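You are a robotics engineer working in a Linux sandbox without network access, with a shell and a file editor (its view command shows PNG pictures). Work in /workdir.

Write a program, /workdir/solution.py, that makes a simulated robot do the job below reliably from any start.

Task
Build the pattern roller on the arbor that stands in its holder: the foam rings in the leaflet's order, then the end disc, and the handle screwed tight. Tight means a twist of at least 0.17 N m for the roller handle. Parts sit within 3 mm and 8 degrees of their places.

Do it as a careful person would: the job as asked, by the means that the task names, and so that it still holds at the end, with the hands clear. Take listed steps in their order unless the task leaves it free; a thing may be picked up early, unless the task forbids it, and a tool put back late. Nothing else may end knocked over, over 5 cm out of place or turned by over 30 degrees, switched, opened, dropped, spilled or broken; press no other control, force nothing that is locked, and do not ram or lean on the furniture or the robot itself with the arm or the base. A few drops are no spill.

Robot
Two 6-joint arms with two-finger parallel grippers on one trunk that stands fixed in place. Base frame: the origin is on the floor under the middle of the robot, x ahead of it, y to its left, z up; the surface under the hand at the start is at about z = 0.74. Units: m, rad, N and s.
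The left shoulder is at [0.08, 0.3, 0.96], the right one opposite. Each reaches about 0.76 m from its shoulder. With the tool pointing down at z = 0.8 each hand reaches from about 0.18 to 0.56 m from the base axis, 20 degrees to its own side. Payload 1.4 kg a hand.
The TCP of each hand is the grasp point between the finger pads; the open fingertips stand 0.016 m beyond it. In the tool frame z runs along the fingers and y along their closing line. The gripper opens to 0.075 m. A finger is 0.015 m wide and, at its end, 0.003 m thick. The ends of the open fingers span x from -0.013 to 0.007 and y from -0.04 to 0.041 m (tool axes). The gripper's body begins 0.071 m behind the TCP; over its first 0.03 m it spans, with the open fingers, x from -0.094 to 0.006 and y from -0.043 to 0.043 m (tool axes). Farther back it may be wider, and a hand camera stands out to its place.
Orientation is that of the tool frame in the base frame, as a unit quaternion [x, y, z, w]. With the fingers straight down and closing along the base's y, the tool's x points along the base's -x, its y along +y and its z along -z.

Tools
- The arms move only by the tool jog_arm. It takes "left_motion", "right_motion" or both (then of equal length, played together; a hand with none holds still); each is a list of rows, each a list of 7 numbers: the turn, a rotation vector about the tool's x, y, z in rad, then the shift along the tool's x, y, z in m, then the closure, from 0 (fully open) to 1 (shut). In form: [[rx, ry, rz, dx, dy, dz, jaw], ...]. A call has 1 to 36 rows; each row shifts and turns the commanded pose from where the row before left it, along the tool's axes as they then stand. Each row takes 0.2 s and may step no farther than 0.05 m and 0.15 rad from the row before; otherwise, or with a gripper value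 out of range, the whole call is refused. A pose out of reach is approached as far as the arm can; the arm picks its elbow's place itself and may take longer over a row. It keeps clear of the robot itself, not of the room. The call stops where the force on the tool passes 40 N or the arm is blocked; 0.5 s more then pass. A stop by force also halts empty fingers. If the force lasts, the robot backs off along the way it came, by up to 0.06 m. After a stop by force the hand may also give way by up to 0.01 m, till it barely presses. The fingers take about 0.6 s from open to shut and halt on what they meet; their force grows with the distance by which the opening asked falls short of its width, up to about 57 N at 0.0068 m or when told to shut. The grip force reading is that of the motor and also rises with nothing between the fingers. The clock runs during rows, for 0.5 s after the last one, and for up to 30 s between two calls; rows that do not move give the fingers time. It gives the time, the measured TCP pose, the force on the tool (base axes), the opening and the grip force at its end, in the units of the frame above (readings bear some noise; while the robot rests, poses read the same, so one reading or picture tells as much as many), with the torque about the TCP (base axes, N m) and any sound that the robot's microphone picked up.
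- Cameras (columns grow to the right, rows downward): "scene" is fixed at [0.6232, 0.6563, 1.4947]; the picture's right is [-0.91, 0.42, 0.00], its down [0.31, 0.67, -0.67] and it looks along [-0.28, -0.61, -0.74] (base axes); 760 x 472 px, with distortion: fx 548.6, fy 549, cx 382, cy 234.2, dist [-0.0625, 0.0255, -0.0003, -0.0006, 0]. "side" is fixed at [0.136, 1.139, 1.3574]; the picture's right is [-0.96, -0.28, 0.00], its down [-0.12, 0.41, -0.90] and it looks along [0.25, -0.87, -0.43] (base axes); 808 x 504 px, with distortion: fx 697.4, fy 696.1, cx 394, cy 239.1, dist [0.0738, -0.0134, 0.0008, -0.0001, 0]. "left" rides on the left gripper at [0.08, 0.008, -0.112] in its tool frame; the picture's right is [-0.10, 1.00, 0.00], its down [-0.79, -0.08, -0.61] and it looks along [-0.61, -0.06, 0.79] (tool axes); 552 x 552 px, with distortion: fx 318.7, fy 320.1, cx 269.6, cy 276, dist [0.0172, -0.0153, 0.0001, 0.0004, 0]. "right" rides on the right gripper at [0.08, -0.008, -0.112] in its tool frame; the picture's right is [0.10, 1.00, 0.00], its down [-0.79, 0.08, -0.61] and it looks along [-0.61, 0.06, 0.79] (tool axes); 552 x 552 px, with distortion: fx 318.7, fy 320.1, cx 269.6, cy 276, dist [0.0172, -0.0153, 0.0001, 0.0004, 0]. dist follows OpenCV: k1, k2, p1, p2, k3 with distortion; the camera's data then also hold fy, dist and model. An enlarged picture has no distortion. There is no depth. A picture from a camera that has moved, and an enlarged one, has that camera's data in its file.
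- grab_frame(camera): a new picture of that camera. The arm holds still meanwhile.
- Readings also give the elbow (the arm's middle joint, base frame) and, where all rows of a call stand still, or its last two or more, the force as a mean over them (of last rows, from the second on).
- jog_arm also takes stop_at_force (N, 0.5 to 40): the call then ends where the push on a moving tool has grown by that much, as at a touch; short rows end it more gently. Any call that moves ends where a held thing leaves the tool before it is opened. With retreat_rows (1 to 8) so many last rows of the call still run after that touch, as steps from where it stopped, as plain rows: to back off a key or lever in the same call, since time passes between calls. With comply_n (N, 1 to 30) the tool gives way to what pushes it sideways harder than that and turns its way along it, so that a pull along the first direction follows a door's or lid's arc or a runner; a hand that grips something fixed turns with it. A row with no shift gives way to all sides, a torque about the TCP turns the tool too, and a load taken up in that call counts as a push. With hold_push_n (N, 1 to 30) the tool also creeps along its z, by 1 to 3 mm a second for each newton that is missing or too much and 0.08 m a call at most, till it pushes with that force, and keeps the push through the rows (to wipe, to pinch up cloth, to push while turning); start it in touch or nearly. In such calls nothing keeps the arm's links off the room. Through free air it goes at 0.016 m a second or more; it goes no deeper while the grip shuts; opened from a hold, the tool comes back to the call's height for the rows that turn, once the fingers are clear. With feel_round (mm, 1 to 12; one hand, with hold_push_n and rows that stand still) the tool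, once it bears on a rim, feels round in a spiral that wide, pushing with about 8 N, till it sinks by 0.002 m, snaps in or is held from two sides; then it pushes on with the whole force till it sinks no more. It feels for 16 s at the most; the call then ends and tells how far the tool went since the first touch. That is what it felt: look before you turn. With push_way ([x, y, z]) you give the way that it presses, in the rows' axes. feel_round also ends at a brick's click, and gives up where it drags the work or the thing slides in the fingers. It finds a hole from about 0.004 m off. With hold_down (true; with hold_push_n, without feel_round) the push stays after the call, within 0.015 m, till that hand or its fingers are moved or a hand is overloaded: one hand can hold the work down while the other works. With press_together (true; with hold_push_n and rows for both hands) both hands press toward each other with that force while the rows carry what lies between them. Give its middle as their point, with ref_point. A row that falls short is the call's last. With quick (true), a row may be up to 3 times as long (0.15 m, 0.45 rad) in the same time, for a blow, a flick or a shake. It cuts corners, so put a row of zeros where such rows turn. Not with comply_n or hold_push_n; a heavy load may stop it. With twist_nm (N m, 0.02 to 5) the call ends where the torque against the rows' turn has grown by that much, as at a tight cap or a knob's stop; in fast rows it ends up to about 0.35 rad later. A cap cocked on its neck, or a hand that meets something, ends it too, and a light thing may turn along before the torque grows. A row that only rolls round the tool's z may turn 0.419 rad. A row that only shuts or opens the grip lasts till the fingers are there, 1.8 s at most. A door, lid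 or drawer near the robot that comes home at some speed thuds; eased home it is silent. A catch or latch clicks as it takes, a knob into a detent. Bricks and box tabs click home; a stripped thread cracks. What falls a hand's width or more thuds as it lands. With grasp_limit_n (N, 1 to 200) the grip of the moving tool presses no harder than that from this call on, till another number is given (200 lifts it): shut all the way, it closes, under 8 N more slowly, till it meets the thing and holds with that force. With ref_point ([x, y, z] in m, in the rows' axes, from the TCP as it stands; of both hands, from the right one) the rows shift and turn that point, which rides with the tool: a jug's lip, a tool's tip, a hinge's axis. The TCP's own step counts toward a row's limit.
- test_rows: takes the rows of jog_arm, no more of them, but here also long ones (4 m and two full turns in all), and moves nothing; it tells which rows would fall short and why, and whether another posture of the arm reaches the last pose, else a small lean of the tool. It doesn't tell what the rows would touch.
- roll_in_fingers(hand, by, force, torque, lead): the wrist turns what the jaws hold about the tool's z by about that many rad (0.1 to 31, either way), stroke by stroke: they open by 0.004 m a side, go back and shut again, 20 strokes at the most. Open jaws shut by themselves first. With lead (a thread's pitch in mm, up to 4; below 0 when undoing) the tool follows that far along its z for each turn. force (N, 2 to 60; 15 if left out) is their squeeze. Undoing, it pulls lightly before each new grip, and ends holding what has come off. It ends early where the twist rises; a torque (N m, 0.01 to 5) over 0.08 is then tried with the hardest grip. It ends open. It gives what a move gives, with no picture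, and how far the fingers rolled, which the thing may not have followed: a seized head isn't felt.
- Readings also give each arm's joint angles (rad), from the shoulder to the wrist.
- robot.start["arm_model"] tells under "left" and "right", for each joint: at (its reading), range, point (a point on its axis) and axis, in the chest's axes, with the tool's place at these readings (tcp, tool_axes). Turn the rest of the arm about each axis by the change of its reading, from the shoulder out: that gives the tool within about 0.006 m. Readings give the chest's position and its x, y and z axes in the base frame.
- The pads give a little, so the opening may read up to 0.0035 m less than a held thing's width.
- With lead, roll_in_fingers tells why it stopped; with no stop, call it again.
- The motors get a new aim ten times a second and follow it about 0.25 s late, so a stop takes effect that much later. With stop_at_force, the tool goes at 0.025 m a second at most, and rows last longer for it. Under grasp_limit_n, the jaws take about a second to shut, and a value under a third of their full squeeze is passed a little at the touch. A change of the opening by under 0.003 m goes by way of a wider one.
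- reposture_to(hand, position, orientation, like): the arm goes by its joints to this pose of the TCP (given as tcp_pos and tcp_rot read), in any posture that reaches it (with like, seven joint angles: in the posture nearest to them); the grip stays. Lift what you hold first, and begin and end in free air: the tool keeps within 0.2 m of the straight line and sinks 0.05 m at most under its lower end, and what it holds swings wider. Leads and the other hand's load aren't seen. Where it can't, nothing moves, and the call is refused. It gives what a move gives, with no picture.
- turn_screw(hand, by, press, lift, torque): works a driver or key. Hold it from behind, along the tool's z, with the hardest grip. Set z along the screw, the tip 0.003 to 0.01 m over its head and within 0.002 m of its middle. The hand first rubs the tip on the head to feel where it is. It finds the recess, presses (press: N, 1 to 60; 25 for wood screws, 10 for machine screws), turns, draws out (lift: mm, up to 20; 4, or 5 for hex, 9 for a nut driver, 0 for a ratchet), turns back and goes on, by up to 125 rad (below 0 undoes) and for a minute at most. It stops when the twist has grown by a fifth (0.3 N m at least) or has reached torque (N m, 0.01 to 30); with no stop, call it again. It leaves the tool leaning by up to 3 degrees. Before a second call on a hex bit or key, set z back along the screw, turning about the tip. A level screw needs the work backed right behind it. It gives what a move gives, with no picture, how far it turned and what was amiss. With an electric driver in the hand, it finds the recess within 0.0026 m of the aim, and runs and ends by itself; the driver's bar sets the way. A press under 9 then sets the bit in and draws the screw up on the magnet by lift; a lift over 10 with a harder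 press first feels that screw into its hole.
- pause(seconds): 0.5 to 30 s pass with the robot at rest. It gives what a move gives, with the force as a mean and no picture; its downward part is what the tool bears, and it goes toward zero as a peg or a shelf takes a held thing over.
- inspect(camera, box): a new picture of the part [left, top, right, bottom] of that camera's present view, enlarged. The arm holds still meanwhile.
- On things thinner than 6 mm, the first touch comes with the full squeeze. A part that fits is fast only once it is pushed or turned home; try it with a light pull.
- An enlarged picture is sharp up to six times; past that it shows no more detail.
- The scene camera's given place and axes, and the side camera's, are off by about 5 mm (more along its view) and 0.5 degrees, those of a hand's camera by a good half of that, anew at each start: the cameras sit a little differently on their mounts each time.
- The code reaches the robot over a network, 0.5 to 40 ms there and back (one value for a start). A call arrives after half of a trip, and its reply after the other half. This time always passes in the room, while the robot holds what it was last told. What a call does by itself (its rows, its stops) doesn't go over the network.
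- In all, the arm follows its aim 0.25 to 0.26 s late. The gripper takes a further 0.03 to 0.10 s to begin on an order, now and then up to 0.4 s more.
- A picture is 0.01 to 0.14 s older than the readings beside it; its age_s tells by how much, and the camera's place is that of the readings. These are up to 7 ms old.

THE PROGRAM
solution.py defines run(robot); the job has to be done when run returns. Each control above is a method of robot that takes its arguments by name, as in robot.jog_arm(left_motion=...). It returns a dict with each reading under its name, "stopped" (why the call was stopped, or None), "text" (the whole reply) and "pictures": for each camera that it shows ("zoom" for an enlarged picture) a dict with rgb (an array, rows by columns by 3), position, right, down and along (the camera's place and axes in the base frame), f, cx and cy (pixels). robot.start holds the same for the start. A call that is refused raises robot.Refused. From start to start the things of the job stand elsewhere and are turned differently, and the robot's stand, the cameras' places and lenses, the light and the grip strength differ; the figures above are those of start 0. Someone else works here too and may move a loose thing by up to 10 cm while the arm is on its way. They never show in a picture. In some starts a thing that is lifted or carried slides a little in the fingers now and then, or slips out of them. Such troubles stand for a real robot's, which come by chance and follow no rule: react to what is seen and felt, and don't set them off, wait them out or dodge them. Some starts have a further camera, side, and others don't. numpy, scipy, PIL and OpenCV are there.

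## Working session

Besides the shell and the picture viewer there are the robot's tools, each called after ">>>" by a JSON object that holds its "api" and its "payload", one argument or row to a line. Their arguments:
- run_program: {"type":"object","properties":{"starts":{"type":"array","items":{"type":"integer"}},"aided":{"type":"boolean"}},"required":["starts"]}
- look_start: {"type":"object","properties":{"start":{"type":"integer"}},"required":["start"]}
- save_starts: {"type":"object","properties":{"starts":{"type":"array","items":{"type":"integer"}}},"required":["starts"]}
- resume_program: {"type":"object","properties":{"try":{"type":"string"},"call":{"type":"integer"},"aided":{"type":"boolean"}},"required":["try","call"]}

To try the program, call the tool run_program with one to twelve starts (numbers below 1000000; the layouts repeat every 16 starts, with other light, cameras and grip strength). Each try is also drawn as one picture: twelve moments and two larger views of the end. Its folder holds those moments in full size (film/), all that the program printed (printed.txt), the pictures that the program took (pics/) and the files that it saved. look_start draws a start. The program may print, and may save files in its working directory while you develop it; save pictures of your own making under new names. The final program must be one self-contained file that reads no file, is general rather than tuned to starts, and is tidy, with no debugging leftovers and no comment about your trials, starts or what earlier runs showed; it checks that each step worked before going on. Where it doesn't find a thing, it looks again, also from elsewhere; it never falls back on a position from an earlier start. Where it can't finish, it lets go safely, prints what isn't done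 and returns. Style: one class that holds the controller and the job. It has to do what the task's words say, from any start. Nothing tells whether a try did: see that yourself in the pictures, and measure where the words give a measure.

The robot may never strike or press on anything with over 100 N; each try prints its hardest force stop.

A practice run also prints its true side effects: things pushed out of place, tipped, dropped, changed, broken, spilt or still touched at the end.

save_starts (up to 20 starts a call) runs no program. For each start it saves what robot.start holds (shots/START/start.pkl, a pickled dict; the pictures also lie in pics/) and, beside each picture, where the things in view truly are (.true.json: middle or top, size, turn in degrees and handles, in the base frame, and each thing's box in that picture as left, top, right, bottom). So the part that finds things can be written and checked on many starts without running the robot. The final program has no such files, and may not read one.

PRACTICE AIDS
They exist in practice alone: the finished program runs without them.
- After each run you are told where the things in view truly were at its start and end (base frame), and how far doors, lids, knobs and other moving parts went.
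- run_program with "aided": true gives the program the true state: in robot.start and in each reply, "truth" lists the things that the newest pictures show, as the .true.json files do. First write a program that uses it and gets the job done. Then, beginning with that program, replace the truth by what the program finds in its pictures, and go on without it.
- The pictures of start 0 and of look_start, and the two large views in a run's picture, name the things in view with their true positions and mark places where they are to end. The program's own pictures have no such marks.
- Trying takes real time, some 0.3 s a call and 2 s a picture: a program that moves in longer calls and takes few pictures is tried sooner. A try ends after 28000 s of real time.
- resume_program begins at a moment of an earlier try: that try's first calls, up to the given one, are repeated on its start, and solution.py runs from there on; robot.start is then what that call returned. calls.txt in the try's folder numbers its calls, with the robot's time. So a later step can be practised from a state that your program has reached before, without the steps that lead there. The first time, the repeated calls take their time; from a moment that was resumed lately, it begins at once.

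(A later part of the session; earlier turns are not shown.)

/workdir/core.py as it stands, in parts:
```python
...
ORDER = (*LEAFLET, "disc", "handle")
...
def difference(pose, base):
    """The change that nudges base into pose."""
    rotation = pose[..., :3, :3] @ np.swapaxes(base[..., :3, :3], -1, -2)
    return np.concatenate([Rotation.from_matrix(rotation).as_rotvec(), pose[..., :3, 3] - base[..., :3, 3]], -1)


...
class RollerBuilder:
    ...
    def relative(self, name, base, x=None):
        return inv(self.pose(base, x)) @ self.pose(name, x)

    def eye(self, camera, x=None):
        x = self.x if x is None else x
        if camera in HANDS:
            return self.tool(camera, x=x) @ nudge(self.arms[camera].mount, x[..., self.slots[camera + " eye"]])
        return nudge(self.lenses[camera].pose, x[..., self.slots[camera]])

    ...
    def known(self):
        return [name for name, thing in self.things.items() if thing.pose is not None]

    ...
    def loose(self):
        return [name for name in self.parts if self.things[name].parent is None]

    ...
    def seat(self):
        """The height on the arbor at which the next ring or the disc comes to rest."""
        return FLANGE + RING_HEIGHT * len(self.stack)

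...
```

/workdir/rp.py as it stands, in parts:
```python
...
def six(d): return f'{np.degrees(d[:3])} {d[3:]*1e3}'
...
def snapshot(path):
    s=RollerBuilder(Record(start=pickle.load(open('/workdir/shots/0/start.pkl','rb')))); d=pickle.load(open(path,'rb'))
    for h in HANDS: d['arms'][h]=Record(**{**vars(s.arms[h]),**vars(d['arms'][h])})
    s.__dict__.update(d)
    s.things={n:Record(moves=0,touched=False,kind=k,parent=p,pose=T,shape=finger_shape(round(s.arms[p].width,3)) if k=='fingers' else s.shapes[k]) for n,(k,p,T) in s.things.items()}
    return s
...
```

>>> {"api": "run_program", "payload": {
  "starts": [48,49,50,51,52,53,54,56,59,61,62,63],
  "aided": true
}}

```text
start 48: the program ran to its end; ended at 610 s after 257 calls; force stops 0; side effects: none; picture: runs/018_start48/film.png
truly, at the start (base frame, m): dotted ring middle [0.431, 0.355, 0.748], turned 107.0 degrees; ribbed ring middle [0.311, -0.186, 0.748], turned -170.0 degrees; diamond pattern ring middle [0.407, 0.217, 0.748], turned -142.0 degrees; striped ring middle [0.604, -0.129, 0.748], turned 175.0 degrees; diamond pattern ring middle [0.356, 0.06, 0.748], turned -165.0 degrees; ribbed ring middle [0.332, 0.307, 0.748], turned 166.0 degrees; dotted ring middle [0.522, -0.01, 0.748], turned 173.0 degrees; end disc middle [0.371, -0.04, 0.745], turned -26.0 degrees; roller handle middle [0.484, 0.155, 0.77], turned 119.0 degrees; ball castor middle [0.4, -0.31, 0.759], turned 90.0 degrees; ball castor middle [0.4, -0.254, 0.759], turned 90.0 degrees; ball castor middle [0.4, -0.366, 0.759], turned 90.0 degrees; ball castor middle [0.46, -0.282, 0.759], turned 90.0 degrees; ball castor middle [0.46, -0.338, 0.759], turned 90.0 degrees; baren sole middle [0.45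, -0.5, 0.784], turned -90.0 degrees; roller arbor middle [0.46, 0.1, 0.847], turned -90.0 degrees
truly, at the end (base frame, m): dotted ring middle [0.46, 0.1, 0.915], turned 0.0 degrees; ribbed ring middle [0.46, 0.1, 0.899], turned -90.0 degrees; diamond pattern ring middle [0.46, 0.1, 0.883], turned -180.0 degrees; striped ring middle [0.461, 0.1, 0.867], turned -90.0 degrees; diamond pattern ring middle [0.46, 0.1, 0.851], turned -180.0 degrees; ribbed ring middle [0.461, 0.1, 0.835], turned -180.0 degrees; dotted ring middle [0.46, 0.1, 0.819], turned 180.0 degrees; end disc middle [0.46, 0.101, 0.928], turned 0.0 degrees; roller handle middle [0.486, 0.155, 0.77], turned 119.0 degrees; ball castor middle [0.4, -0.366, 0.759], turned 90.0 degrees; baren sole middle [0.45, -0.5, 0.784], turned -90.0 degrees; ball castor middle [0.4, -0.31, 0.759], turned 90.0 degrees; ball castor middle [0.46, -0.338, 0.759], turned 90.0 degrees; ball castor middle [0.4, -0.254, 0.759], turned 90.0 degrees; ball castor middle [0.46, -0.282, 0.759], turned 90.0 degrees
Trouble: test drop
Trouble: test drop
Trouble: test drop
Trouble: the disc is out of reach
Trouble: the disc is out of reach
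Trouble: the disc is out of reach
Trouble: the disc is out of reach
Not done: putting on the disc part, putting on the handle part, tightening the handle

start 49: the program ran to its end; ended at 790 s after 298 calls; force stops 0; side effects: none; picture: runs/018_start49/film.png
truly, at the start (base frame, m): dotted ring middle [0.374, 0.075, 0.748], turned 83.0 degrees; ribbed ring middle [0.393, -0.055, 0.748], turned -120.0 degrees; diamond pattern ring middle [0.564, 0.139, 0.748], turned -59.0 degrees; striped ring middle [0.29, 0.297, 0.748], turned -145.0 degrees; diamond pattern ring middle [0.379, 0.271, 0.748], turned -161.0 degrees; ribbed ring middle [0.482, 0.288, 0.748], turned -5.0 degrees; dotted ring middle [0.358, 0.184, 0.748], turned 13.0 degrees; end disc middle [0.479, 0.406, 0.745], turned -172.0 degrees; roller handle middle [0.532, 0.223, 0.77], turned -50.0 degrees; ball castor middle [0.4, -0.316, 0.759], turned 90.0 degrees; ball castor middle [0.4, -0.26, 0.759], turned 90.0 degrees; ball castor middle [0.46, -0.288, 0.759], turned 90.0 degrees; ball castor middle [0.46, -0.232, 0.759], turned 90.0 degrees; ball castor middle [0.4, -0.204, 0.759], turned 90.0 degrees; baren sole middle [0.45, -0.45, 0.784], turned -90.0 degrees; roller arbor middle [0.46, 0.15, 0.847], turned -90.0 degrees
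truly, at the end (base frame, m): dotted ring middle [0.461, 0.15, 0.819], turned 90.0 degrees; ribbed ring middle [0.46, 0.15, 0.899], turned -90.0 degrees; diamond pattern ring middle [0.461, 0.15, 0.851], turned -91.0 degrees; striped ring middle [0.46, 0.15, 0.867], turned -90.0 degrees; diamond pattern ring middle [0.46, 0.15, 0.883], turned 90.0 degrees; ribbed ring middle [0.46, 0.15, 0.835], turned 1.0 degrees; dotted ring middle [0.46, 0.15, 0.915], turned 0.0 degrees; end disc middle [0.461, 0.15, 0.928], turned 152.0 degrees; roller handle middle [0.532, 0.223, 0.77], turned -50.0 degrees; bed rest middle [0.455, 0.49, 0.763], turned 0.0 degrees; red clamp block middle [0.455, 0.549, 0.751], turned -90.0 degrees; white spacer block middle [0.455, 0.607, 0.762], turned -90.0 degrees; black saddle block middle [0.455, 0.665, 0.752], turned -90.0 degrees; hand wheel middle [0.553, 0.523, 0.774], turned -180.0 degrees; thumb nut middle [0.55, 0.603, 0.747], turned 90.0 degrees; roller arbor middle [0.46, 0.15, 0.847], turned -90.0 degrees
Trouble: test drop
Trouble: test drop
Trouble: test drop
Trouble: the disc is out of reach
Trouble: the disc is out of reach
Trouble: the disc is out of reach
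Trouble: the disc is out of reach
Not done: putting on the disc part, putting on the handle part, tightening the handle

start 50: the program ran to its end; ended at 654 s after 268 calls; force stops 0; side effects: none; picture: runs/018_start50/film.png
truly, at the start (base frame, m): dotted ring middle [0.6, -0.126, 0.748], turned -56.0 degrees; ribbed ring middle [0.496, -0.26, 0.748], turned 24.0 degrees; diamond pattern ring middle [0.373, 0.114, 0.748], turned -179.0 degrees; striped ring middle [0.46, -0.095, 0.748], turned -25.0 degrees; diamond pattern ring middle [0.589, -0.039, 0.748], turned -144.0 degrees; ribbed ring middle [0.393, 0.012, 0.748], turned -173.0 degrees; dotted ring middle [0.266, -0.091, 0.748], turned -81.0 degrees; end disc middle [0.342, -0.08, 0.745], turned -16.0 degrees; roller handle middle [0.495, -0.189, 0.77], turned -33.0 degrees; roller arbor middle [0.46, 0.0, 0.847], turned -90.0 degrees; ball castor middle [0.4, -0.354, 0.759], turned 90.0 degrees; ball castor middle [0.4, -0.41, 0.759], turned 90.0 degrees; ball castor middle [0.46, -0.382, 0.759], turned 90.0 degrees; ball castor middle [0.4, -0.466, 0.759], turned 90.0 degrees; ball castor middle [0.46, -0.438, 0.759], turned 90.0 degrees; bed rest middle [0.455, 0.34, 0.763], turned 0.0 degrees
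truly, at the end (base frame, m): dotted ring middle [0.46, 0.0, 0.819], turned -90.0 degrees; ribbed ring middle [0.461, 0.0, 0.835], turned 0.0 degrees; diamond pattern ring middle [0.461, 0.0, 0.883], turned -90.0 degrees; striped ring middle [0.46, 0.0, 0.867], turned -90.0 degrees; diamond pattern ring middle [0.46, 0.0, 0.851], turned -89.0 degrees; ribbed ring middle [0.461, 0.0, 0.899], turned -180.0 degrees; dotted ring middle [0.46, 0.0, 0.915], turned 0.0 degrees; end disc middle [0.342, -0.08, 0.745], turned -16.0 degrees; roller handle middle [0.495, -0.189, 0.77], turned -33.0 degrees; ball castor middle [0.4, -0.466, 0.759], turned 90.0 degrees; ball castor middle [0.4, -0.41, 0.759], turned 90.0 degrees; ball castor middle [0.4, -0.354, 0.759], turned 90.0 degrees; white spacer block middle [0.455, 0.457, 0.762], turned -90.0 degrees; ball castor middle [0.46, -0.438, 0.759], turned 90.0 degrees; black saddle block middle [0.455, 0.515, 0.752], turned -90.0 degrees; ball castor middle [0.46, -0.382, 0.759], turned 90.0 degrees
Trouble: test drop
Trouble: test drop
Trouble: the dotted ring 2 was not found
Trouble: the dotted ring 2 is out of reach
Trouble: the dotted ring 2 is out of reach
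Trouble: the dotted ring 2 is out of reach
Not done: putting on the dotted part, putting on the disc part, putting on the handle part, tightening the handle

start 51: the program ran to its end; ended at 529 s after 166 calls; force stops 0; side effects: none; picture: runs/018_start51/film.png
truly, at the start (base frame, m): dotted ring middle [0.363, 0.109, 0.748], turned 106.0 degrees; ribbed ring middle [0.639, -0.015, 0.748], turned -41.0 degrees; diamond pattern ring middle [0.31, 0.396, 0.748], turned -7.0 degrees; striped ring middle [0.692, 0.084, 0.748], turned -58.0 degrees; diamond pattern ring middle [0.434, 0.08, 0.748], turned -6.0 degrees; ribbed ring middle [0.568, 0.223, 0.748], turned 162.0 degrees; dotted ring middle [0.485, 0.409, 0.748], turned 156.0 degrees; end disc middle [0.684, 0.268, 0.745], turned 103.0 degrees; roller handle middle [0.527, 0.016, 0.77], turned 137.0 degrees; ball castor middle [0.45, -0.316, 0.759], turned 90.0 degrees; ball castor middle [0.45, -0.26, 0.759], turned 90.0 degrees; ball castor middle [0.51, -0.288, 0.759], turned 90.0 degrees; ball castor middle [0.45, -0.204, 0.759], turned 90.0 degrees; ball castor middle [0.51, -0.232, 0.759], turned 90.0 degrees; baren sole middle [0.5, -0.45, 0.784], turned -90.0 degrees; roller arbor middle [0.51, 0.15, 0.847], turned -90.0 degrees
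truly, at the end (base frame, m): dotted ring middle [0.511, 0.149, 0.819], turned 90.0 degrees; ribbed ring middle [0.639, -0.015, 0.748], turned -41.0 degrees; diamond pattern ring middle [0.51, 0.149, 0.851], turned -90.0 degrees; striped ring middle [0.51, 0.15, 0.867], turned -91.0 degrees; diamond pattern ring middle [0.51, 0.15, 0.883], turned 0.0 degrees; ribbed ring middle [0.511, 0.149, 0.835], turned 90.0 degrees; dotted ring middle [0.485, 0.409, 0.748], turned 156.0 degrees; end disc middle [0.684, 0.268, 0.745], turned 103.0 degrees; roller handle middle [0.527, 0.016, 0.77], turned 137.0 degrees; baren sole middle [0.5, -0.45, 0.784], turned -90.0 degrees; bed rest middle [0.505, 0.49, 0.763], turned 0.0 degrees; ball castor middle [0.45, -0.316, 0.759], turned 90.0 degrees; red clamp block middle [0.505, 0.549, 0.751], turned -90.0 degrees; white spacer block middle [0.505, 0.607, 0.762], turned -90.0 degrees; ball castor middle [0.45, -0.26, 0.759], turned 90.0 degrees; ball castor middle [0.51, -0.288, 0.759], turned 90.0 degrees
Trouble: test drop
Trouble: test drop
Trouble: the diamond ring 1 is out of reach
Trouble: the diamond ring 1 is out of reach
Trouble: the diamond ring 1 is out of reach
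Trouble: the diamond ring 1 is out of reach
Not done: putting on the diamond part, putting on the ribbed part, putting on the dotted part, putting on the disc part, putting on the handle part, tightening the handle

start 52: the program ran to its end; ended at 920 s after 371 calls; force stops 1, the hardest at 40 N; side effects: roller handle is still touched; picture: runs/018_start52/film.png
truly, at the start (base frame, m): dotted ring middle [0.549, 0.361, 0.748], turned -112.0 degrees; ribbed ring middle [0.276, -0.171, 0.748], turned 163.0 degrees; diamond pattern ring middle [0.196, 0.212, 0.748], turned -44.0 degrees; striped ring middle [0.381, 0.048, 0.748], turned -137.0 degrees; diamond pattern ring middle [0.58, -0.177, 0.748], turned 94.0 degrees; ribbed ring middle [0.315, 0.324, 0.748], turned -39.0 degrees; dotted ring middle [0.292, 0.169, 0.748], turned -155.0 degrees; end disc middle [0.529, 0.236, 0.745], turned -48.0 degrees; roller handle middle [0.449, 0.045, 0.77], turned 20.0 degrees; ball castor middle [0.4, -0.31, 0.759], turned 90.0 degrees; ball castor middle [0.4, -0.254, 0.759], turned 90.0 degrees; ball castor middle [0.46, -0.282, 0.759], turned 90.0 degrees; ball castor middle [0.4, -0.366, 0.759], turned 90.0 degrees; ball castor middle [0.46, -0.338, 0.759], turned 90.0 degrees; baren sole middle [0.45, -0.5, 0.784], turned -90.0 degrees; roller arbor middle [0.46, 0.1, 0.847], turned -90.0 degrees
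truly, at the end (base frame, m): dotted ring middle [0.46, 0.1, 0.819], turned 180.0 degrees; ribbed ring middle [0.461, 0.1, 0.835], turned 180.0 degrees; diamond pattern ring middle [0.46, 0.099, 0.883], turned -90.0 degrees; striped ring middle [0.46, 0.1, 0.867], turned 180.0 degrees; diamond pattern ring middle [0.46, 0.1, 0.851], turned 0.0 degrees; ribbed ring middle [0.46, 0.099, 0.899], turned -90.0 degrees; dotted ring middle [0.46, 0.1, 0.915], turned -90.0 degrees; end disc middle [0.46, 0.1, 0.928], turned -67.0 degrees; roller handle middle [0.472, 0.277, 0.77], turned -29.0 degrees; bed rest middle [0.455, 0.44, 0.763], turned 0.0 degrees; roller arbor middle [0.46, 0.1, 0.847], turned -90.0 degrees; hand wheel middle [0.553, 0.473, 0.774], turned -180.0 degrees; red clamp block middle [0.455, 0.499, 0.751], turned -90.0 degrees; white spacer block middle [0.455, 0.557, 0.762], turned -90.0 degrees; thumb nut middle [0.55, 0.553, 0.747], turned 90.0 degrees; ball castor middle [0.4, -0.366, 0.759], turned 90.0 degrees
Trouble: test drop
Trouble: test drop
Trouble: test drop
Trouble: the left arm fell short: stopped in row 18 (left hand): the force on the tool passed its limit at 40 N (the readings are from after the stop); the commanded pose is now the measured one
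Trouble: test drop
Trouble: something is in the left hand's way
Trouble: something is in the left hand's way
Trouble: something is in the left hand's way
Trouble: something is in the left hand's way
Trouble: something is in the left hand's way
Not done: putting on the handle part, tightening the handle

start 53: the program ran to its end; ended at 1000 s after 355 calls; force stops 0; side effects: none; picture: runs/018_start53/film.png
truly, at the start (base frame, m): dotted ring middle [0.369, -0.09, 0.748], turned 106.0 degrees; ribbed ring middle [0.533, 0.042, 0.748], turned -180.0 degrees; diamond pattern ring middle [0.471, 0.159, 0.748], turned -65.0 degrees; striped ring middle [0.574, -0.204, 0.748], turned 26.0 degrees; diamond pattern ring middle [0.241, -0.043, 0.748], turned -166.0 degrees; ribbed ring middle [0.392, 0.207, 0.748], turned 155.0 degrees; dotted ring middle [0.512, 0.268, 0.748], turned 152.0 degrees; end disc middle [0.485, -0.046, 0.745], turned 14.0 degrees; roller handle middle [0.552, -0.023, 0.77], turned -88.0 degrees; roller arbor middle [0.46, 0.05, 0.847], turned -90.0 degrees; ball castor middle [0.4, -0.304, 0.759], turned 90.0 degrees; bed rest middle [0.455, 0.39, 0.763], turned 0.0 degrees; ball castor middle [0.4, -0.36, 0.759], turned 90.0 degrees; ball castor middle [0.46, -0.332, 0.759], turned 90.0 degrees; red clamp block middle [0.455, 0.449, 0.751], turned -90.0 degrees; hand wheel middle [0.553, 0.423, 0.774], turned -180.0 degrees
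truly, at the end (base frame, m): dotted ring middle [0.46, 0.05, 0.819], turned 90.0 degrees; ribbed ring middle [0.46, 0.05, 0.899], turned 90.0 degrees; diamond pattern ring middle [0.46, 0.05, 0.851], turned 0.0 degrees; striped ring middle [0.46, 0.05, 0.867], turned 89.0 degrees; diamond pattern ring middle [0.46, 0.05, 0.883], turned 90.0 degrees; ribbed ring middle [0.461, 0.051, 0.835], turned 180.0 degrees; dotted ring middle [0.46, 0.051, 0.915], turned 90.0 degrees; end disc middle [0.46, 0.05, 0.928], turned 0.0 degrees; roller handle middle [0.603, -0.052, 0.752], turned -117.0 degrees; white spacer block middle [0.455, 0.507, 0.762], turned -90.0 degrees; red clamp block middle [0.455, 0.449, 0.751], turned -90.0 degrees; bed rest middle [0.455, 0.39, 0.763], turned 0.0 degrees; black saddle block middle [0.455, 0.565, 0.752], turned -90.0 degrees; hand wheel middle [0.553, 0.423, 0.774], turned -180.0 degrees; thumb nut middle [0.55, 0.503, 0.747], turned 90.0 degrees; thumb nut middle [0.55, 0.565, 0.747], turned 90.0 degrees
Trouble: test drop
Trouble: test drop
Trouble: test drop
Trouble: test drop
Trouble: the handle is out of reach
Trouble: the handle is out of reach
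Trouble: the handle is out of reach
Trouble: the handle is out of reach
Not done: putting on the handle part, tightening the handle

start 54: the program ran to its end; ended at 683 s after 251 calls; force stops 0; side effects: none; picture: runs/018_start54/film.png
truly, at the start (base frame, m): dotted ring middle [0.257, -0.229, 0.748], turned -62.0 degrees; ribbed ring middle [0.584, -0.266, 0.748], turned 152.0 degrees; diamond pattern ring middle [0.564, 0.02, 0.748], turned 30.0 degrees; striped ring middle [0.602, -0.062, 0.748], turned -137.0 degrees; diamond pattern ring middle [0.263, -0.316, 0.748], turned 137.0 degrees; ribbed ring middle [0.245, 0.07, 0.748], turned 153.0 degrees; dotted ring middle [0.425, -0.175, 0.748], turned 150.0 degrees; end disc middle [0.363, -0.283, 0.745], turned 115.0 degrees; roller handle middle [0.355, -0.039, 0.77], turned -103.0 degrees; bed rest middle [0.455, 0.29, 0.763], turned 0.0 degrees; red clamp block middle [0.455, 0.349, 0.751], turned -90.0 degrees; white spacer block middle [0.455, 0.407, 0.762], turned -90.0 degrees; ball castor middle [0.4, -0.404, 0.759], turned 90.0 degrees; roller arbor middle [0.46, -0.05, 0.847], turned -90.0 degrees; ball castor middle [0.4, -0.46, 0.759], turned 90.0 degrees; black saddle block middle [0.455, 0.465, 0.752], turned -90.0 degrees
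truly, at the end (base frame, m): dotted ring middle [0.459, -0.049, 0.922], turned 2.0 degrees; ribbed ring middle [0.461, -0.05, 0.835], turned -180.0 degrees; diamond pattern ring middle [0.46, -0.05, 0.851], turned 0.0 degrees; striped ring middle [0.461, -0.05, 0.867], turned -180.0 degrees; diamond pattern ring middle [0.46, -0.05, 0.883], turned -90.0 degrees; ribbed ring middle [0.46, -0.049, 0.899], turned 0.0 degrees; dotted ring middle [0.46, -0.05, 0.819], turned -180.0 degrees; end disc middle [0.363, -0.283, 0.745], turned 115.0 degrees; roller handle middle [0.355, -0.039, 0.77], turned -103.0 degrees; ball castor middle [0.4, -0.46, 0.759], turned 90.0 degrees; ball castor middle [0.4, -0.516, 0.759], turned 90.0 degrees; ball castor middle [0.4, -0.404, 0.759], turned 90.0 degrees; ball castor middle [0.46, -0.488, 0.759], turned 90.0 degrees; ball castor middle [0.46, -0.432, 0.759], turned 90.0 degrees; white spacer block middle [0.455, 0.407, 0.762], turned -90.0 degrees; black saddle block middle [0.455, 0.465, 0.752], turned -90.0 degrees
Trouble: test drop
Trouble: test drop
Trouble: the dotted ring 2 is out of reach
Trouble: the dotted ring 2 is out of reach
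Trouble: the dotted ring 2 is out of reach
Trouble: the dotted ring 2 is out of reach
Not done: putting on the dotted part, putting on the disc part, putting on the handle part, tightening the handle

start 56: the program ran to its end; ended at 650 s after 276 calls; force stops 0; side effects: none; picture: runs/018_start56/film.png
truly, at the start (base frame, m): dotted ring middle [0.486, 0.309, 0.748], turned 8.0 degrees; ribbed ring middle [0.496, 0.179, 0.748], turned -111.0 degrees; diamond pattern ring middle [0.376, 0.029, 0.748], turned -76.0 degrees; striped ring middle [0.621, -0.085, 0.748], turned 74.0 degrees; diamond pattern ring middle [0.342, 0.152, 0.748], turned -34.0 degrees; ribbed ring middle [0.396, 0.285, 0.748], turned 36.0 degrees; dotted ring middle [0.495, -0.106, 0.748], turned -21.0 degrees; end disc middle [0.36, -0.161, 0.745], turned 15.0 degrees; roller handle middle [0.631, 0.002, 0.77], turned -118.0 degrees; ball castor middle [0.45, -0.416, 0.759], turned 90.0 degrees; ball castor middle [0.45, -0.36, 0.759], turned 90.0 degrees; ball castor middle [0.45, -0.304, 0.759], turned 90.0 degrees; roller arbor middle [0.51, 0.05, 0.847], turned -90.0 degrees; ball castor middle [0.51, -0.388, 0.759], turned 90.0 degrees; baren sole middle [0.5, -0.55, 0.784], turned -90.0 degrees; ball castor middle [0.51, -0.332, 0.759], turned 90.0 degrees
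truly, at the end (base frame, m): dotted ring middle [0.51, 0.05, 0.915], turned 0.0 degrees; ribbed ring middle [0.51, 0.05, 0.899], turned -90.0 degrees; diamond pattern ring middle [0.51, 0.05, 0.883], turned -90.0 degrees; striped ring middle [0.51, 0.05, 0.867], turned 90.0 degrees; diamond pattern ring middle [0.51, 0.05, 0.851], turned 0.0 degrees; ribbed ring middle [0.511, 0.05, 0.835], turned 0.0 degrees; dotted ring middle [0.51, 0.05, 0.819], turned 0.0 degrees; end disc middle [0.556, 0.086, 0.75], turned -3.0 degrees; roller handle middle [0.631, 0.002, 0.77], turned -118.0 degrees; white spacer block middle [0.505, 0.507, 0.762], turned -90.0 degrees; red clamp block middle [0.505, 0.449, 0.751], turned -90.0 degrees; bed rest middle [0.505, 0.39, 0.763], turned 0.0 degrees; black saddle block middle [0.505, 0.565, 0.752], turned -90.0 degrees; ball castor middle [0.45, -0.416, 0.759], turned 90.0 degrees; baren sole middle [0.5, -0.55, 0.784], turned -90.0 degrees; ball castor middle [0.45, -0.36, 0.759], turned 90.0 degrees
Trouble: test drop
Trouble: test drop
Trouble: test drop
Trouble: the disc is out of reach
Trouble: the disc is out of reach
Trouble: the disc is out of reach
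Trouble: the disc is out of reach
Not done: putting on the disc part, putting on the handle part, tightening the handle

start 59: the program ran to its end; ended at 716 s after 264 calls; force stops 0; side effects: none; picture: runs/018_start59/film.png
truly, at the start (base frame, m): dotted ring middle [0.482, 0.044, 0.748], turned -137.0 degrees; ribbed ring middle [0.39, 0.169, 0.748], turned -156.0 degrees; diamond pattern ring middle [0.498, 0.295, 0.748], turned -129.0 degrees; striped ring middle [0.598, -0.051, 0.748], turned 125.0 degrees; diamond pattern ring middle [0.586, 0.293, 0.748], turned 121.0 degrees; ribbed ring middle [0.54, 0.415, 0.748], turned 167.0 degrees; dotted ring middle [0.385, 0.403, 0.748], turned 105.0 degrees; end disc middle [0.385, 0.015, 0.745], turned -64.0 degrees; roller handle middle [0.569, 0.071, 0.77], turned -18.0 degrees; ball castor middle [0.45, -0.316, 0.759], turned 90.0 degrees; ball castor middle [0.45, -0.26, 0.759], turned 90.0 degrees; ball castor middle [0.51, -0.288, 0.759], turned 90.0 degrees; ball castor middle [0.45, -0.204, 0.759], turned 90.0 degrees; ball castor middle [0.51, -0.232, 0.759], turned 90.0 degrees; baren sole middle [0.5, -0.45, 0.784], turned -90.0 degrees; roller arbor middle [0.51, 0.15, 0.847], turned -90.0 degrees
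truly, at the end (base frame, m): dotted ring middle [0.51, 0.15, 0.915], turned -91.0 degrees; ribbed ring middle [0.51, 0.15, 0.835], turned 179.0 degrees; diamond pattern ring middle [0.511, 0.15, 0.883], turned 180.0 degrees; striped ring middle [0.51, 0.149, 0.867], turned 90.0 degrees; diamond pattern ring middle [0.511, 0.15, 0.851], turned 90.0 degrees; ribbed ring middle [0.51, 0.15, 0.899], turned 90.0 degrees; dotted ring middle [0.51, 0.149, 0.819], turned 90.0 degrees; end disc middle [0.51, 0.149, 0.928], turned -39.0 degrees; roller handle middle [0.569, 0.071, 0.77], turned -18.0 degrees; baren sole middle [0.5, -0.45, 0.784], turned -90.0 degrees; ball castor middle [0.45, -0.316, 0.759], turned 90.0 degrees; ball castor middle [0.45, -0.26, 0.759], turned 90.0 degrees; ball castor middle [0.51, -0.288, 0.759], turned 90.0 degrees; ball castor middle [0.45, -0.204, 0.759], turned 90.0 degrees; ball castor middle [0.51, -0.232, 0.759], turned 90.0 degrees
Trouble: test drop
Trouble: test drop
Trouble: test drop
Trouble: the disc is out of reach
Trouble: the disc is out of reach
Trouble: the disc is out of reach
Trouble: the disc is out of reach
Not done: putting on the disc part, putting on the handle part, tightening the handle

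start 61: the program ran to its end; ended at 1017 s after 409 calls; force stops 2, the hardest at 40 N; side effects: roller handle is still touched; picture: runs/018_start61/film.png
truly, at the start (base frame, m): dotted ring middle [0.376, -0.05, 0.748], turned 67.0 degrees; ribbed ring middle [0.547, -0.147, 0.748], turned 12.0 degrees; diamond pattern ring middle [0.689, -0.073, 0.748], turned -32.0 degrees; striped ring middle [0.656, 0.035, 0.748], turned 142.0 degrees; diamond pattern ring middle [0.423, -0.278, 0.748], turned -116.0 degrees; ribbed ring middle [0.552, 0.242, 0.748], turned -23.0 degrees; dotted ring middle [0.384, 0.17, 0.748], turned 80.0 degrees; end disc middle [0.704, 0.143, 0.745], turned 145.0 degrees; roller handle middle [0.534, 0.137, 0.77], turned -113.0 degrees; white spacer block middle [0.555, 0.457, 0.762], turned -90.0 degrees; roller arbor middle [0.56, 0.0, 0.847], turned -90.0 degrees; black saddle block middle [0.555, 0.515, 0.752], turned -90.0 degrees; red clamp block middle [0.555, 0.399, 0.751], turned -90.0 degrees; bed rest middle [0.555, 0.34, 0.763], turned 0.0 degrees; ball castor middle [0.5, -0.354, 0.759], turned 90.0 degrees
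truly, at the end (base frame, m): dotted ring middle [0.498, 0.108, 0.908], turned 0.0 degrees; ribbed ring middle [0.501, 0.095, 0.83], turned 90.0 degrees; diamond pattern ring middle [0.499, 0.103, 0.877], turned 1.0 degrees; striped ring middle [0.5, 0.1, 0.861], turned -180.0 degrees; diamond pattern ring middle [0.5, 0.098, 0.845], turned -90.0 degrees; ribbed ring middle [0.498, 0.106, 0.893], turned -90.0 degrees; dotted ring middle [0.502, 0.092, 0.814], turned 0.0 degrees; end disc middle [0.497, 0.11, 0.921], turned 150.0 degrees; roller handle middle [0.495, 0.118, 0.96], turned -166.0 degrees; roller arbor middle [0.501, 0.097, 0.842], turned -90.0 degrees; bed rest middle [0.555, 0.34, 0.763], turned 0.0 degrees; hand wheel middle [0.653, 0.373, 0.774], turned -180.0 degrees; red clamp block middle [0.555, 0.399, 0.751], turned -90.0 degrees; thumb nut middle [0.65, 0.453, 0.747], turned 90.0 degrees; roller leaflet middle [0.871, -0.03, 0.873], turned -94.0 degrees; black roller middle [0.714, 0.45, 0.762], turned 180.0 degrees
Trouble: test drop
Trouble: test drop
Trouble: the dotted ring 2 can't reach the arbor as it is held
Trouble: test drop
Trouble: the left arm fell short: stopped in row 4 (left hand): the force on the tool passed its limit at 40 N (the readings are from after the stop); the commanded pose is now the measured one
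Trouble: test drop
Trouble: the left arm fell short: stopped in row 10 (left hand): the force on the tool passed its limit at 40 N (the readings are from after the stop); the commanded pose is now the measured one
Trouble: the arbor is not seen under the hand
Trouble: the left arm fell short: stopped in row 23 (left hand): the arm was blocked; the commanded pose is now the measured one
Trouble: the left arm fell short: stopped in row 13 (left hand): the arm was blocked; the commanded pose is now the measured one
Trouble: the left arm fell short: stopped in row 13 (left hand): the arm was blocked; the commanded pose is now the measured one
Not done: putting on the handle part, tightening the handle

start 62: the program ran to its end; ended at 1234 s after 458 calls; force stops 0; side effects: none; picture: runs/018_start62/film.png
truly, at the start (base frame, m): dotted ring middle [0.414, -0.512, 0.748], turned 110.0 degrees; ribbed ring middle [0.387, -0.597, 0.748], turned -59.0 degrees; diamond pattern ring middle [0.446, -0.084, 0.748], turned 48.0 degrees; striped ring middle [0.43, -0.233, 0.748], turned 94.0 degrees; diamond pattern ring middle [0.549, -0.484, 0.748], turned -10.0 degrees; ribbed ring middle [0.582, -0.053, 0.748], turned -46.0 degrees; dotted ring middle [0.67, -0.198, 0.748], turned -5.0 degrees; end disc middle [0.651, -0.353, 0.745], turned -87.0 degrees; roller handle middle [0.576, -0.293, 0.77], turned -176.0 degrees; ball castor middle [0.209, -0.569, 0.759], turned 45.0 degrees; ball castor middle [0.17, -0.608, 0.759], turned 45.0 degrees; ball castor middle [0.13, -0.648, 0.759], turned 45.0 degrees; ball castor middle [0.232, -0.631, 0.759], turned 45.0 degrees; ball castor middle [0.192, -0.67, 0.759], turned 45.0 degrees;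 baren sole middle [0.071, -0.778, 0.784], turned -135.0 degrees; roller arbor middle [0.502, -0.361, 0.847], turned -135.0 degrees
truly, at the end (base frame, m): dotted ring middle [0.502, -0.36, 0.915], turned 130.0 degrees; ribbed ring middle [0.502, -0.36, 0.835], turned -45.0 degrees; diamond pattern ring middle [0.503, -0.36, 0.851], turned 45.0 degrees; striped ring middle [0.502, -0.36, 0.867], turned 44.0 degrees; diamond pattern ring middle [0.502, -0.36, 0.883], turned 43.0 degrees; ribbed ring middle [0.502, -0.361, 0.899], turned -49.0 degrees; dotted ring middle [0.503, -0.36, 0.819], turned -135.0 degrees; end disc middle [0.502, -0.36, 0.928], turned -72.0 degrees; roller handle middle [0.502, -0.361, 0.963], turned -96.0 degrees; ball castor middle [0.209, -0.569, 0.759], turned 45.0 degrees; ball castor middle [0.232, -0.631, 0.759], turned 45.0 degrees; ball castor middle [0.17, -0.608, 0.759], turned 45.0 degrees; roller arbor middle [0.502, -0.36, 0.847], turned -135.0 degrees; ball castor middle [0.192, -0.67, 0.759], turned 45.0 degrees; ball castor middle [0.13, -0.648, 0.759], turned 45.0 degrees; baren sole middle [0.071, -0.778, 0.784], turned -135.0 degrees
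Trouble: test drop
Trouble: test drop
Trouble: test drop
Trouble: test drop
Trouble: the right arm fell short: out of reach
The roller is built and its handle is tight.

start 63: the program ran to its end; ended at 978 s after 397 calls; force stops 0; side effects: none; picture: runs/018_start63/film.png
truly, at the start (base frame, m): dotted ring middle [0.451, 0.042, 0.748], turned -52.0 degrees; ribbed ring middle [0.325, 0.05, 0.748], turned -126.0 degrees; diamond pattern ring middle [0.461, 0.419, 0.748], turned -169.0 degrees; striped ring middle [0.468, 0.24, 0.748], turned -156.0 degrees; diamond pattern ring middle [0.543, 0.057, 0.748], turned 61.0 degrees; ribbed ring middle [0.265, 0.213, 0.748], turned 6.0 degrees; dotted ring middle [0.554, 0.243, 0.748], turned 53.0 degrees; end disc middle [0.54, -0.06, 0.745], turned 125.0 degrees; roller handle middle [0.469, -0.041, 0.77], turned 102.0 degrees; ball castor middle [0.4, -0.316, 0.759], turned 90.0 degrees; ball castor middle [0.4, -0.26, 0.759], turned 90.0 degrees; ball castor middle [0.46, -0.288, 0.759], turned 90.0 degrees; ball castor middle [0.46, -0.232, 0.759], turned 90.0 degrees; ball castor middle [0.4, -0.204, 0.759], turned 90.0 degrees; baren sole middle [0.45, -0.45, 0.784], turned -90.0 degrees; bed rest middle [0.455, 0.49, 0.763], turned 0.0 degrees
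truly, at the end (base frame, m): dotted ring middle [0.46, 0.15, 0.915], turned -4.0 degrees; ribbed ring middle [0.46, 0.15, 0.835], turned -90.0 degrees; diamond pattern ring middle [0.46, 0.15, 0.851], turned 90.0 degrees; striped ring middle [0.46, 0.15, 0.867], turned -90.0 degrees; diamond pattern ring middle [0.46, 0.15, 0.883], turned 88.0 degrees; ribbed ring middle [0.46, 0.15, 0.899], turned 87.0 degrees; dotted ring middle [0.46, 0.15, 0.819], turned 0.0 degrees; end disc middle [0.46, 0.151, 0.928], turned 136.0 degrees; roller handle middle [0.46, 0.15, 0.963], turned 140.0 degrees; baren sole middle [0.45, -0.45, 0.784], turned -90.0 degrees; ball castor middle [0.4, -0.316, 0.759], turned 90.0 degrees; ball castor middle [0.4, -0.26, 0.759], turned 90.0 degrees; ball castor middle [0.46, -0.288, 0.759], turned 90.0 degrees; white spacer block middle [0.455, 0.607, 0.762], turned -90.0 degrees; bed rest middle [0.455, 0.49, 0.763], turned 0.0 degrees; red clamp block middle [0.455, 0.549, 0.751], turned -90.0 degrees
Trouble: test drop
Trouble: test drop
Trouble: test drop
Trouble: test drop
The roller is built and its handle is tight.
```

```bash
cd /workdir && for s in 48 50 51 54 56; do echo == $s; n=$(grep -m1 'is out of reach' runs/018_start$s/log.txt | awk -F'[][]' '{print $2}'); d=$(awk -F'[][]' -v n=$n '/DROPPED/ && $2<=n {d=$2} END{print d}' runs/018_start$s/log.txt); ./lg 18 $s $d $n 'moved|travel|obs|park|False $' | head -14; python3 -c "
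from rp import *
f=sorted(glob.glob('runs/018_start$s/snap/%04d_*'%$n))[0]; b=snapshot(f)
print(b.stack[-1:], [(n,six(difference(b.relative(n,'arbor'),np.eye(4)))) for n in b.loose() if n in b.known() and b.things[n].kind==ORDER[len(b.stack)]], b.seat())
"; done
```

```text
== 48
[239] >> DROPPED disc over
[239] NOW [([0.46, 0.101, 0.928], 0.0, 0)]
[239] !! mount test drop
[239] >> free_hands
[242] >> check_arbor
[242] >> vantage left 0.25 0 0.6
[245] >> vantage left 0.25 0.6 0.6
[247] search left disc True [726.0 -15.3 758.5]
[248] >> fetch disc
[248] !! fetch the disc is out of reach
[248] >> free_hands
['dotted ring 1'] [('disc', '[ 4.1 98.3 -3.7] [-117.2 -262.4   19.3]')] 0.183
== 50
[199] >> DROPPED dotted ring 2 lined
[199] NOW [([0.46, 0.0, 0.819], -90.0, 0), ([0.46, 0.0, 0.915], 0.0, 0)]
[199] !! mount test drop
[199] >> free_hands
[203] >> check_arbor
[204] >> vantage right 0.25 0 0.6
[206] search right dotted ring 2 True [754.2 265.7 745.0]
[207] >> fetch dotted
[207] >> pick cost=3.63 name=dotted ring 2 hand=left grasp=[-0.05, 0.87, 0.0] direct=True
[213] >> hunt ['dotted ring 2']
[222] >> vantage right 0.3
[225] >> vantage left 0.3
[227] >> vantage left 0.3
[229] >> vantage left 0.3
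['ribbed ring 2'] [('dotted ring 2', '[-27.6  86.7  27.5] [ 218.5 -317.1   23.9]')] 0.16699999999999998
== 51
[135] >> DROPPED diamond ring 1 over
[135] NOW [([0.51, 0.149, 0.851], -90.0, 0), ([0.51, 0.15, 0.883], 0.0, 0)]
[135] !! mount test drop
[135] >> free_hands
[138] >> check_arbor
[138] >> vantage left 0.25 0 0.6
[140] search left diamond ring 1 True [737.3 98.1 745.0]
[141] >> fetch diamond
[141] >> pick cost=7.26 name=diamond ring 1 hand=left grasp=[-0.55, 0.93, 0.01] direct=False
[146] >> hunt ['diamond ring 1']
[155] >> vantage left 0.3
[157] search left diamond ring 1 True [914.2 -28.6 745.1]
[157] !! fetch the diamond ring 1 is out of reach
[157] >> free_hands
['striped ring 1'] [('diamond ring 1', '[ 16.9  10.4 -18.5] [-179.7 -408.8    6.1]')] 0.135
== 54
[235] >> DROPPED dotted ring 2 over
[235] NOW [([0.459, -0.049, 0.922], 2.0, 17), ([0.46, -0.05, 0.819], -180.0, 0)]
[235] !! mount test drop
[235] >> free_hands
[238] >> check_arbor
[239] >> vantage right 0.25 0 0.6
[241] search right dotted ring 2 True [791.8 205.3 745.1]
[242] >> fetch dotted
[242] !! fetch the dotted ring 2 is out of reach
[242] >> free_hands
['ribbed ring 2'] [('dotted ring 2', '[ -8.3  32.3 -31.1] [ 252.0 -332.6    6.6]')] 0.16699999999999998
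== 56
[261] >> DROPPED disc over
[261] NOW [([0.556, 0.086, 0.75], -3.0, 14)]
[261] !! mount test drop
[261] >> free_hands
[264] >> check_arbor
[264] >> vantage left 0.25 0 0.6
[266] search left disc True [819.7 21.6 758.0]
[267] >> fetch disc
[267] !! fetch the disc is out of reach
[267] >> free_hands
['dotted ring 2'] [('disc', '[-121.7   16.6  116.7] [ -26.0 -304.0   18.2]')] 0.183
```

```bash
cd /workdir && for s in 52 61 62; do echo == $s; ./ol 18 $s 190 | head -36; done
```

```text
== 52
[198] >> fetch dotted
[198] >> pick cost=0.11 dotted ring 1 left [-1.23, 0.44, 0.0] direct=True
[208] TEXT None ['heard: thud, thud']
[210] >> DROPPED dotted ring 1 carry
[210] NOW [([0.46, 0.1, 0.819], 180.0, 0), ([0.39, 0.136, 0.748], -112.0, 0)]
[210] >> free_hands
[213] >> check_arbor
[222] >> fetch dotted
[222] >> hunt ['dotted ring 1']
[224] >> pick cost=0.26 dotted ring 1 left [-0.56, 0.59, 0.0] direct=True
[246] >> fetch disc
[246] >> pick cost=0.0 disc left [-0.14, 0.44, 0.0] direct=True
[257] TEXT None ['heard: thud']
[259] >> DROPPED disc carry
[259] NOW [([0.388, 0.142, 0.745], -73.0, 0)]
[259] >> free_hands
[262] >> check_arbor
[265] >> fetch disc
[265] >> pick cost=7.81 disc left [0.1, 0.82, 0.0] direct=False
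[266] TEXT stopped in row 18 (left hand): the force on the tool passed its limit at 40 N (the readings are from after the stop); t
[267] !! pick the left arm fell short: stopped in row 18 (left hand): the force on the tool passed its limit at 40 N (the readings
[267] >> free_hands
[269] >> check_arbor
[269] >> fetch disc
[269] >> pick cost=7.81 disc left [0.1, 0.82, 0.0] direct=False
[274] >> hunt ['disc']
[276] >> pick cost=0.13 disc left [-0.46, 0.59, 0.0] direct=True
[320] >> fetch handle
[320] >> pick cost=2.38 handle left [0.86, 0.77, 0.0] direct=True
[330] >> start_thread left
[337] >> DROPPED handle over
[337] NOW [([0.46, 0.101, 0.978], -20.0, 0)]
[337] >> free_hands
[338] >> set_down left
[343] !! set_down something is in the left hand's way
[343] >> free_hands
== 61
[222] >> fetch dotted
[222] >> pick cost=0.89 dotted ring 2 right [1.71, 0.72, 0.0] direct=True
[234] TEXT None ['heard: thud']
[236] >> DROPPED dotted ring 2 carry
[236] NOW [([0.513, -0.034, 0.753], 40.0, 168), ([0.561, 0.0, 0.819], 0.0, 0)]
[236] >> free_hands
[239] >> check_arbor
[251] >> fetch dotted
[251] >> pick cost=2.77 dotted ring 2 left [0.51, 0.82, 0.0] direct=True
[259] !! mount the dotted ring 2 can't reach the arbor as it is held
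[259] >> free_hands
[260] >> set_down left
[270] >> check_arbor
[270] >> fetch dotted
[270] >> pick cost=0.95 dotted ring 2 left [-0.53, 0.77, 0.0] direct=True
[294] >> fetch disc
[294] >> pick cost=2.14 disc left [-0.23, 0.82, 0.0] direct=True
[306] TEXT None ['heard: thud']
[308] >> DROPPED disc carry
[308] NOW [([0.667, 0.088, 0.745], 140.0, 0)]
[308] >> free_hands
[311] >> check_arbor
[314] >> fetch disc
[314] >> pick cost=1.63 disc left [-0.68, 0.77, 0.0] direct=True
[319] TEXT stopped in row 4 (left hand): the force on the tool passed its limit at 40 N (the readings are from after the stop); th
[320] !! pick the left arm fell short: stopped in row 4 (left hand): the force on the tool passed its limit at 40 N (the readings 
[320] >> free_hands
[323] >> check_arbor
[323] >> fetch disc
[323] >> pick cost=1.66 disc left [-0.68, 0.77, 0.0] direct=True
[359] >> fetch handle
[359] >> pick cost=1.79 handle left [-0.41, 0.87, 0.0] direct=True
[368] >> start_thread left
[375] >> DROPPED handle over
[375] NOW [([0.562, -0.001, 0.968], -91.0, 1)]
[375] >> free_hands
== 62
[207] >> fetch dotted
[207] >> pick cost=0.16 dotted ring 2 right [-0.98, 0.26, 0.0] direct=True
[230] >> fetch disc
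[230] >> pick cost=0.13 disc right [-0.61, 0.52, 0.0] direct=True
[243] >> DROPPED disc lift
[243] NOW [([0.654, -0.352, 0.745], -87.0, 0)]
[243] >> free_hands
[246] >> check_arbor
[252] >> fetch disc
[252] >> pick cost=0.2 disc right [-0.52, 0.52, 0.0] direct=True
[277] >> fetch handle
[277] >> pick cost=1.08 handle right [-1.52, 0.59, 0.0] direct=True
[287] >> start_thread right
[289] SLID handle [-0.1 0.1 -0.1] [1.0 0.1 2.1]
[305] >> DROPPED handle lined
[305] NOW [([0.502, -0.361, 0.968], -71.0, 0)]
[305] >> free_hands
[307] >> set_down right
[320] TEXT None ["right hand out of reach, approached as far as the arm can: row 1 (row 1: the arm can't take that pose from this 
[321] !! set_down the right arm fell short: out of reach
[321] >> free_hands
[324] >> set_down right
[334] >> check_arbor
[344] >> fetch handle
[344] >> hunt ['handle']
[346] >> pick cost=0.0 handle right [0.28, 0.44, 0.0] direct=True
[356] >> start_thread right
[369] >> screw
[454] >> free_hands
```

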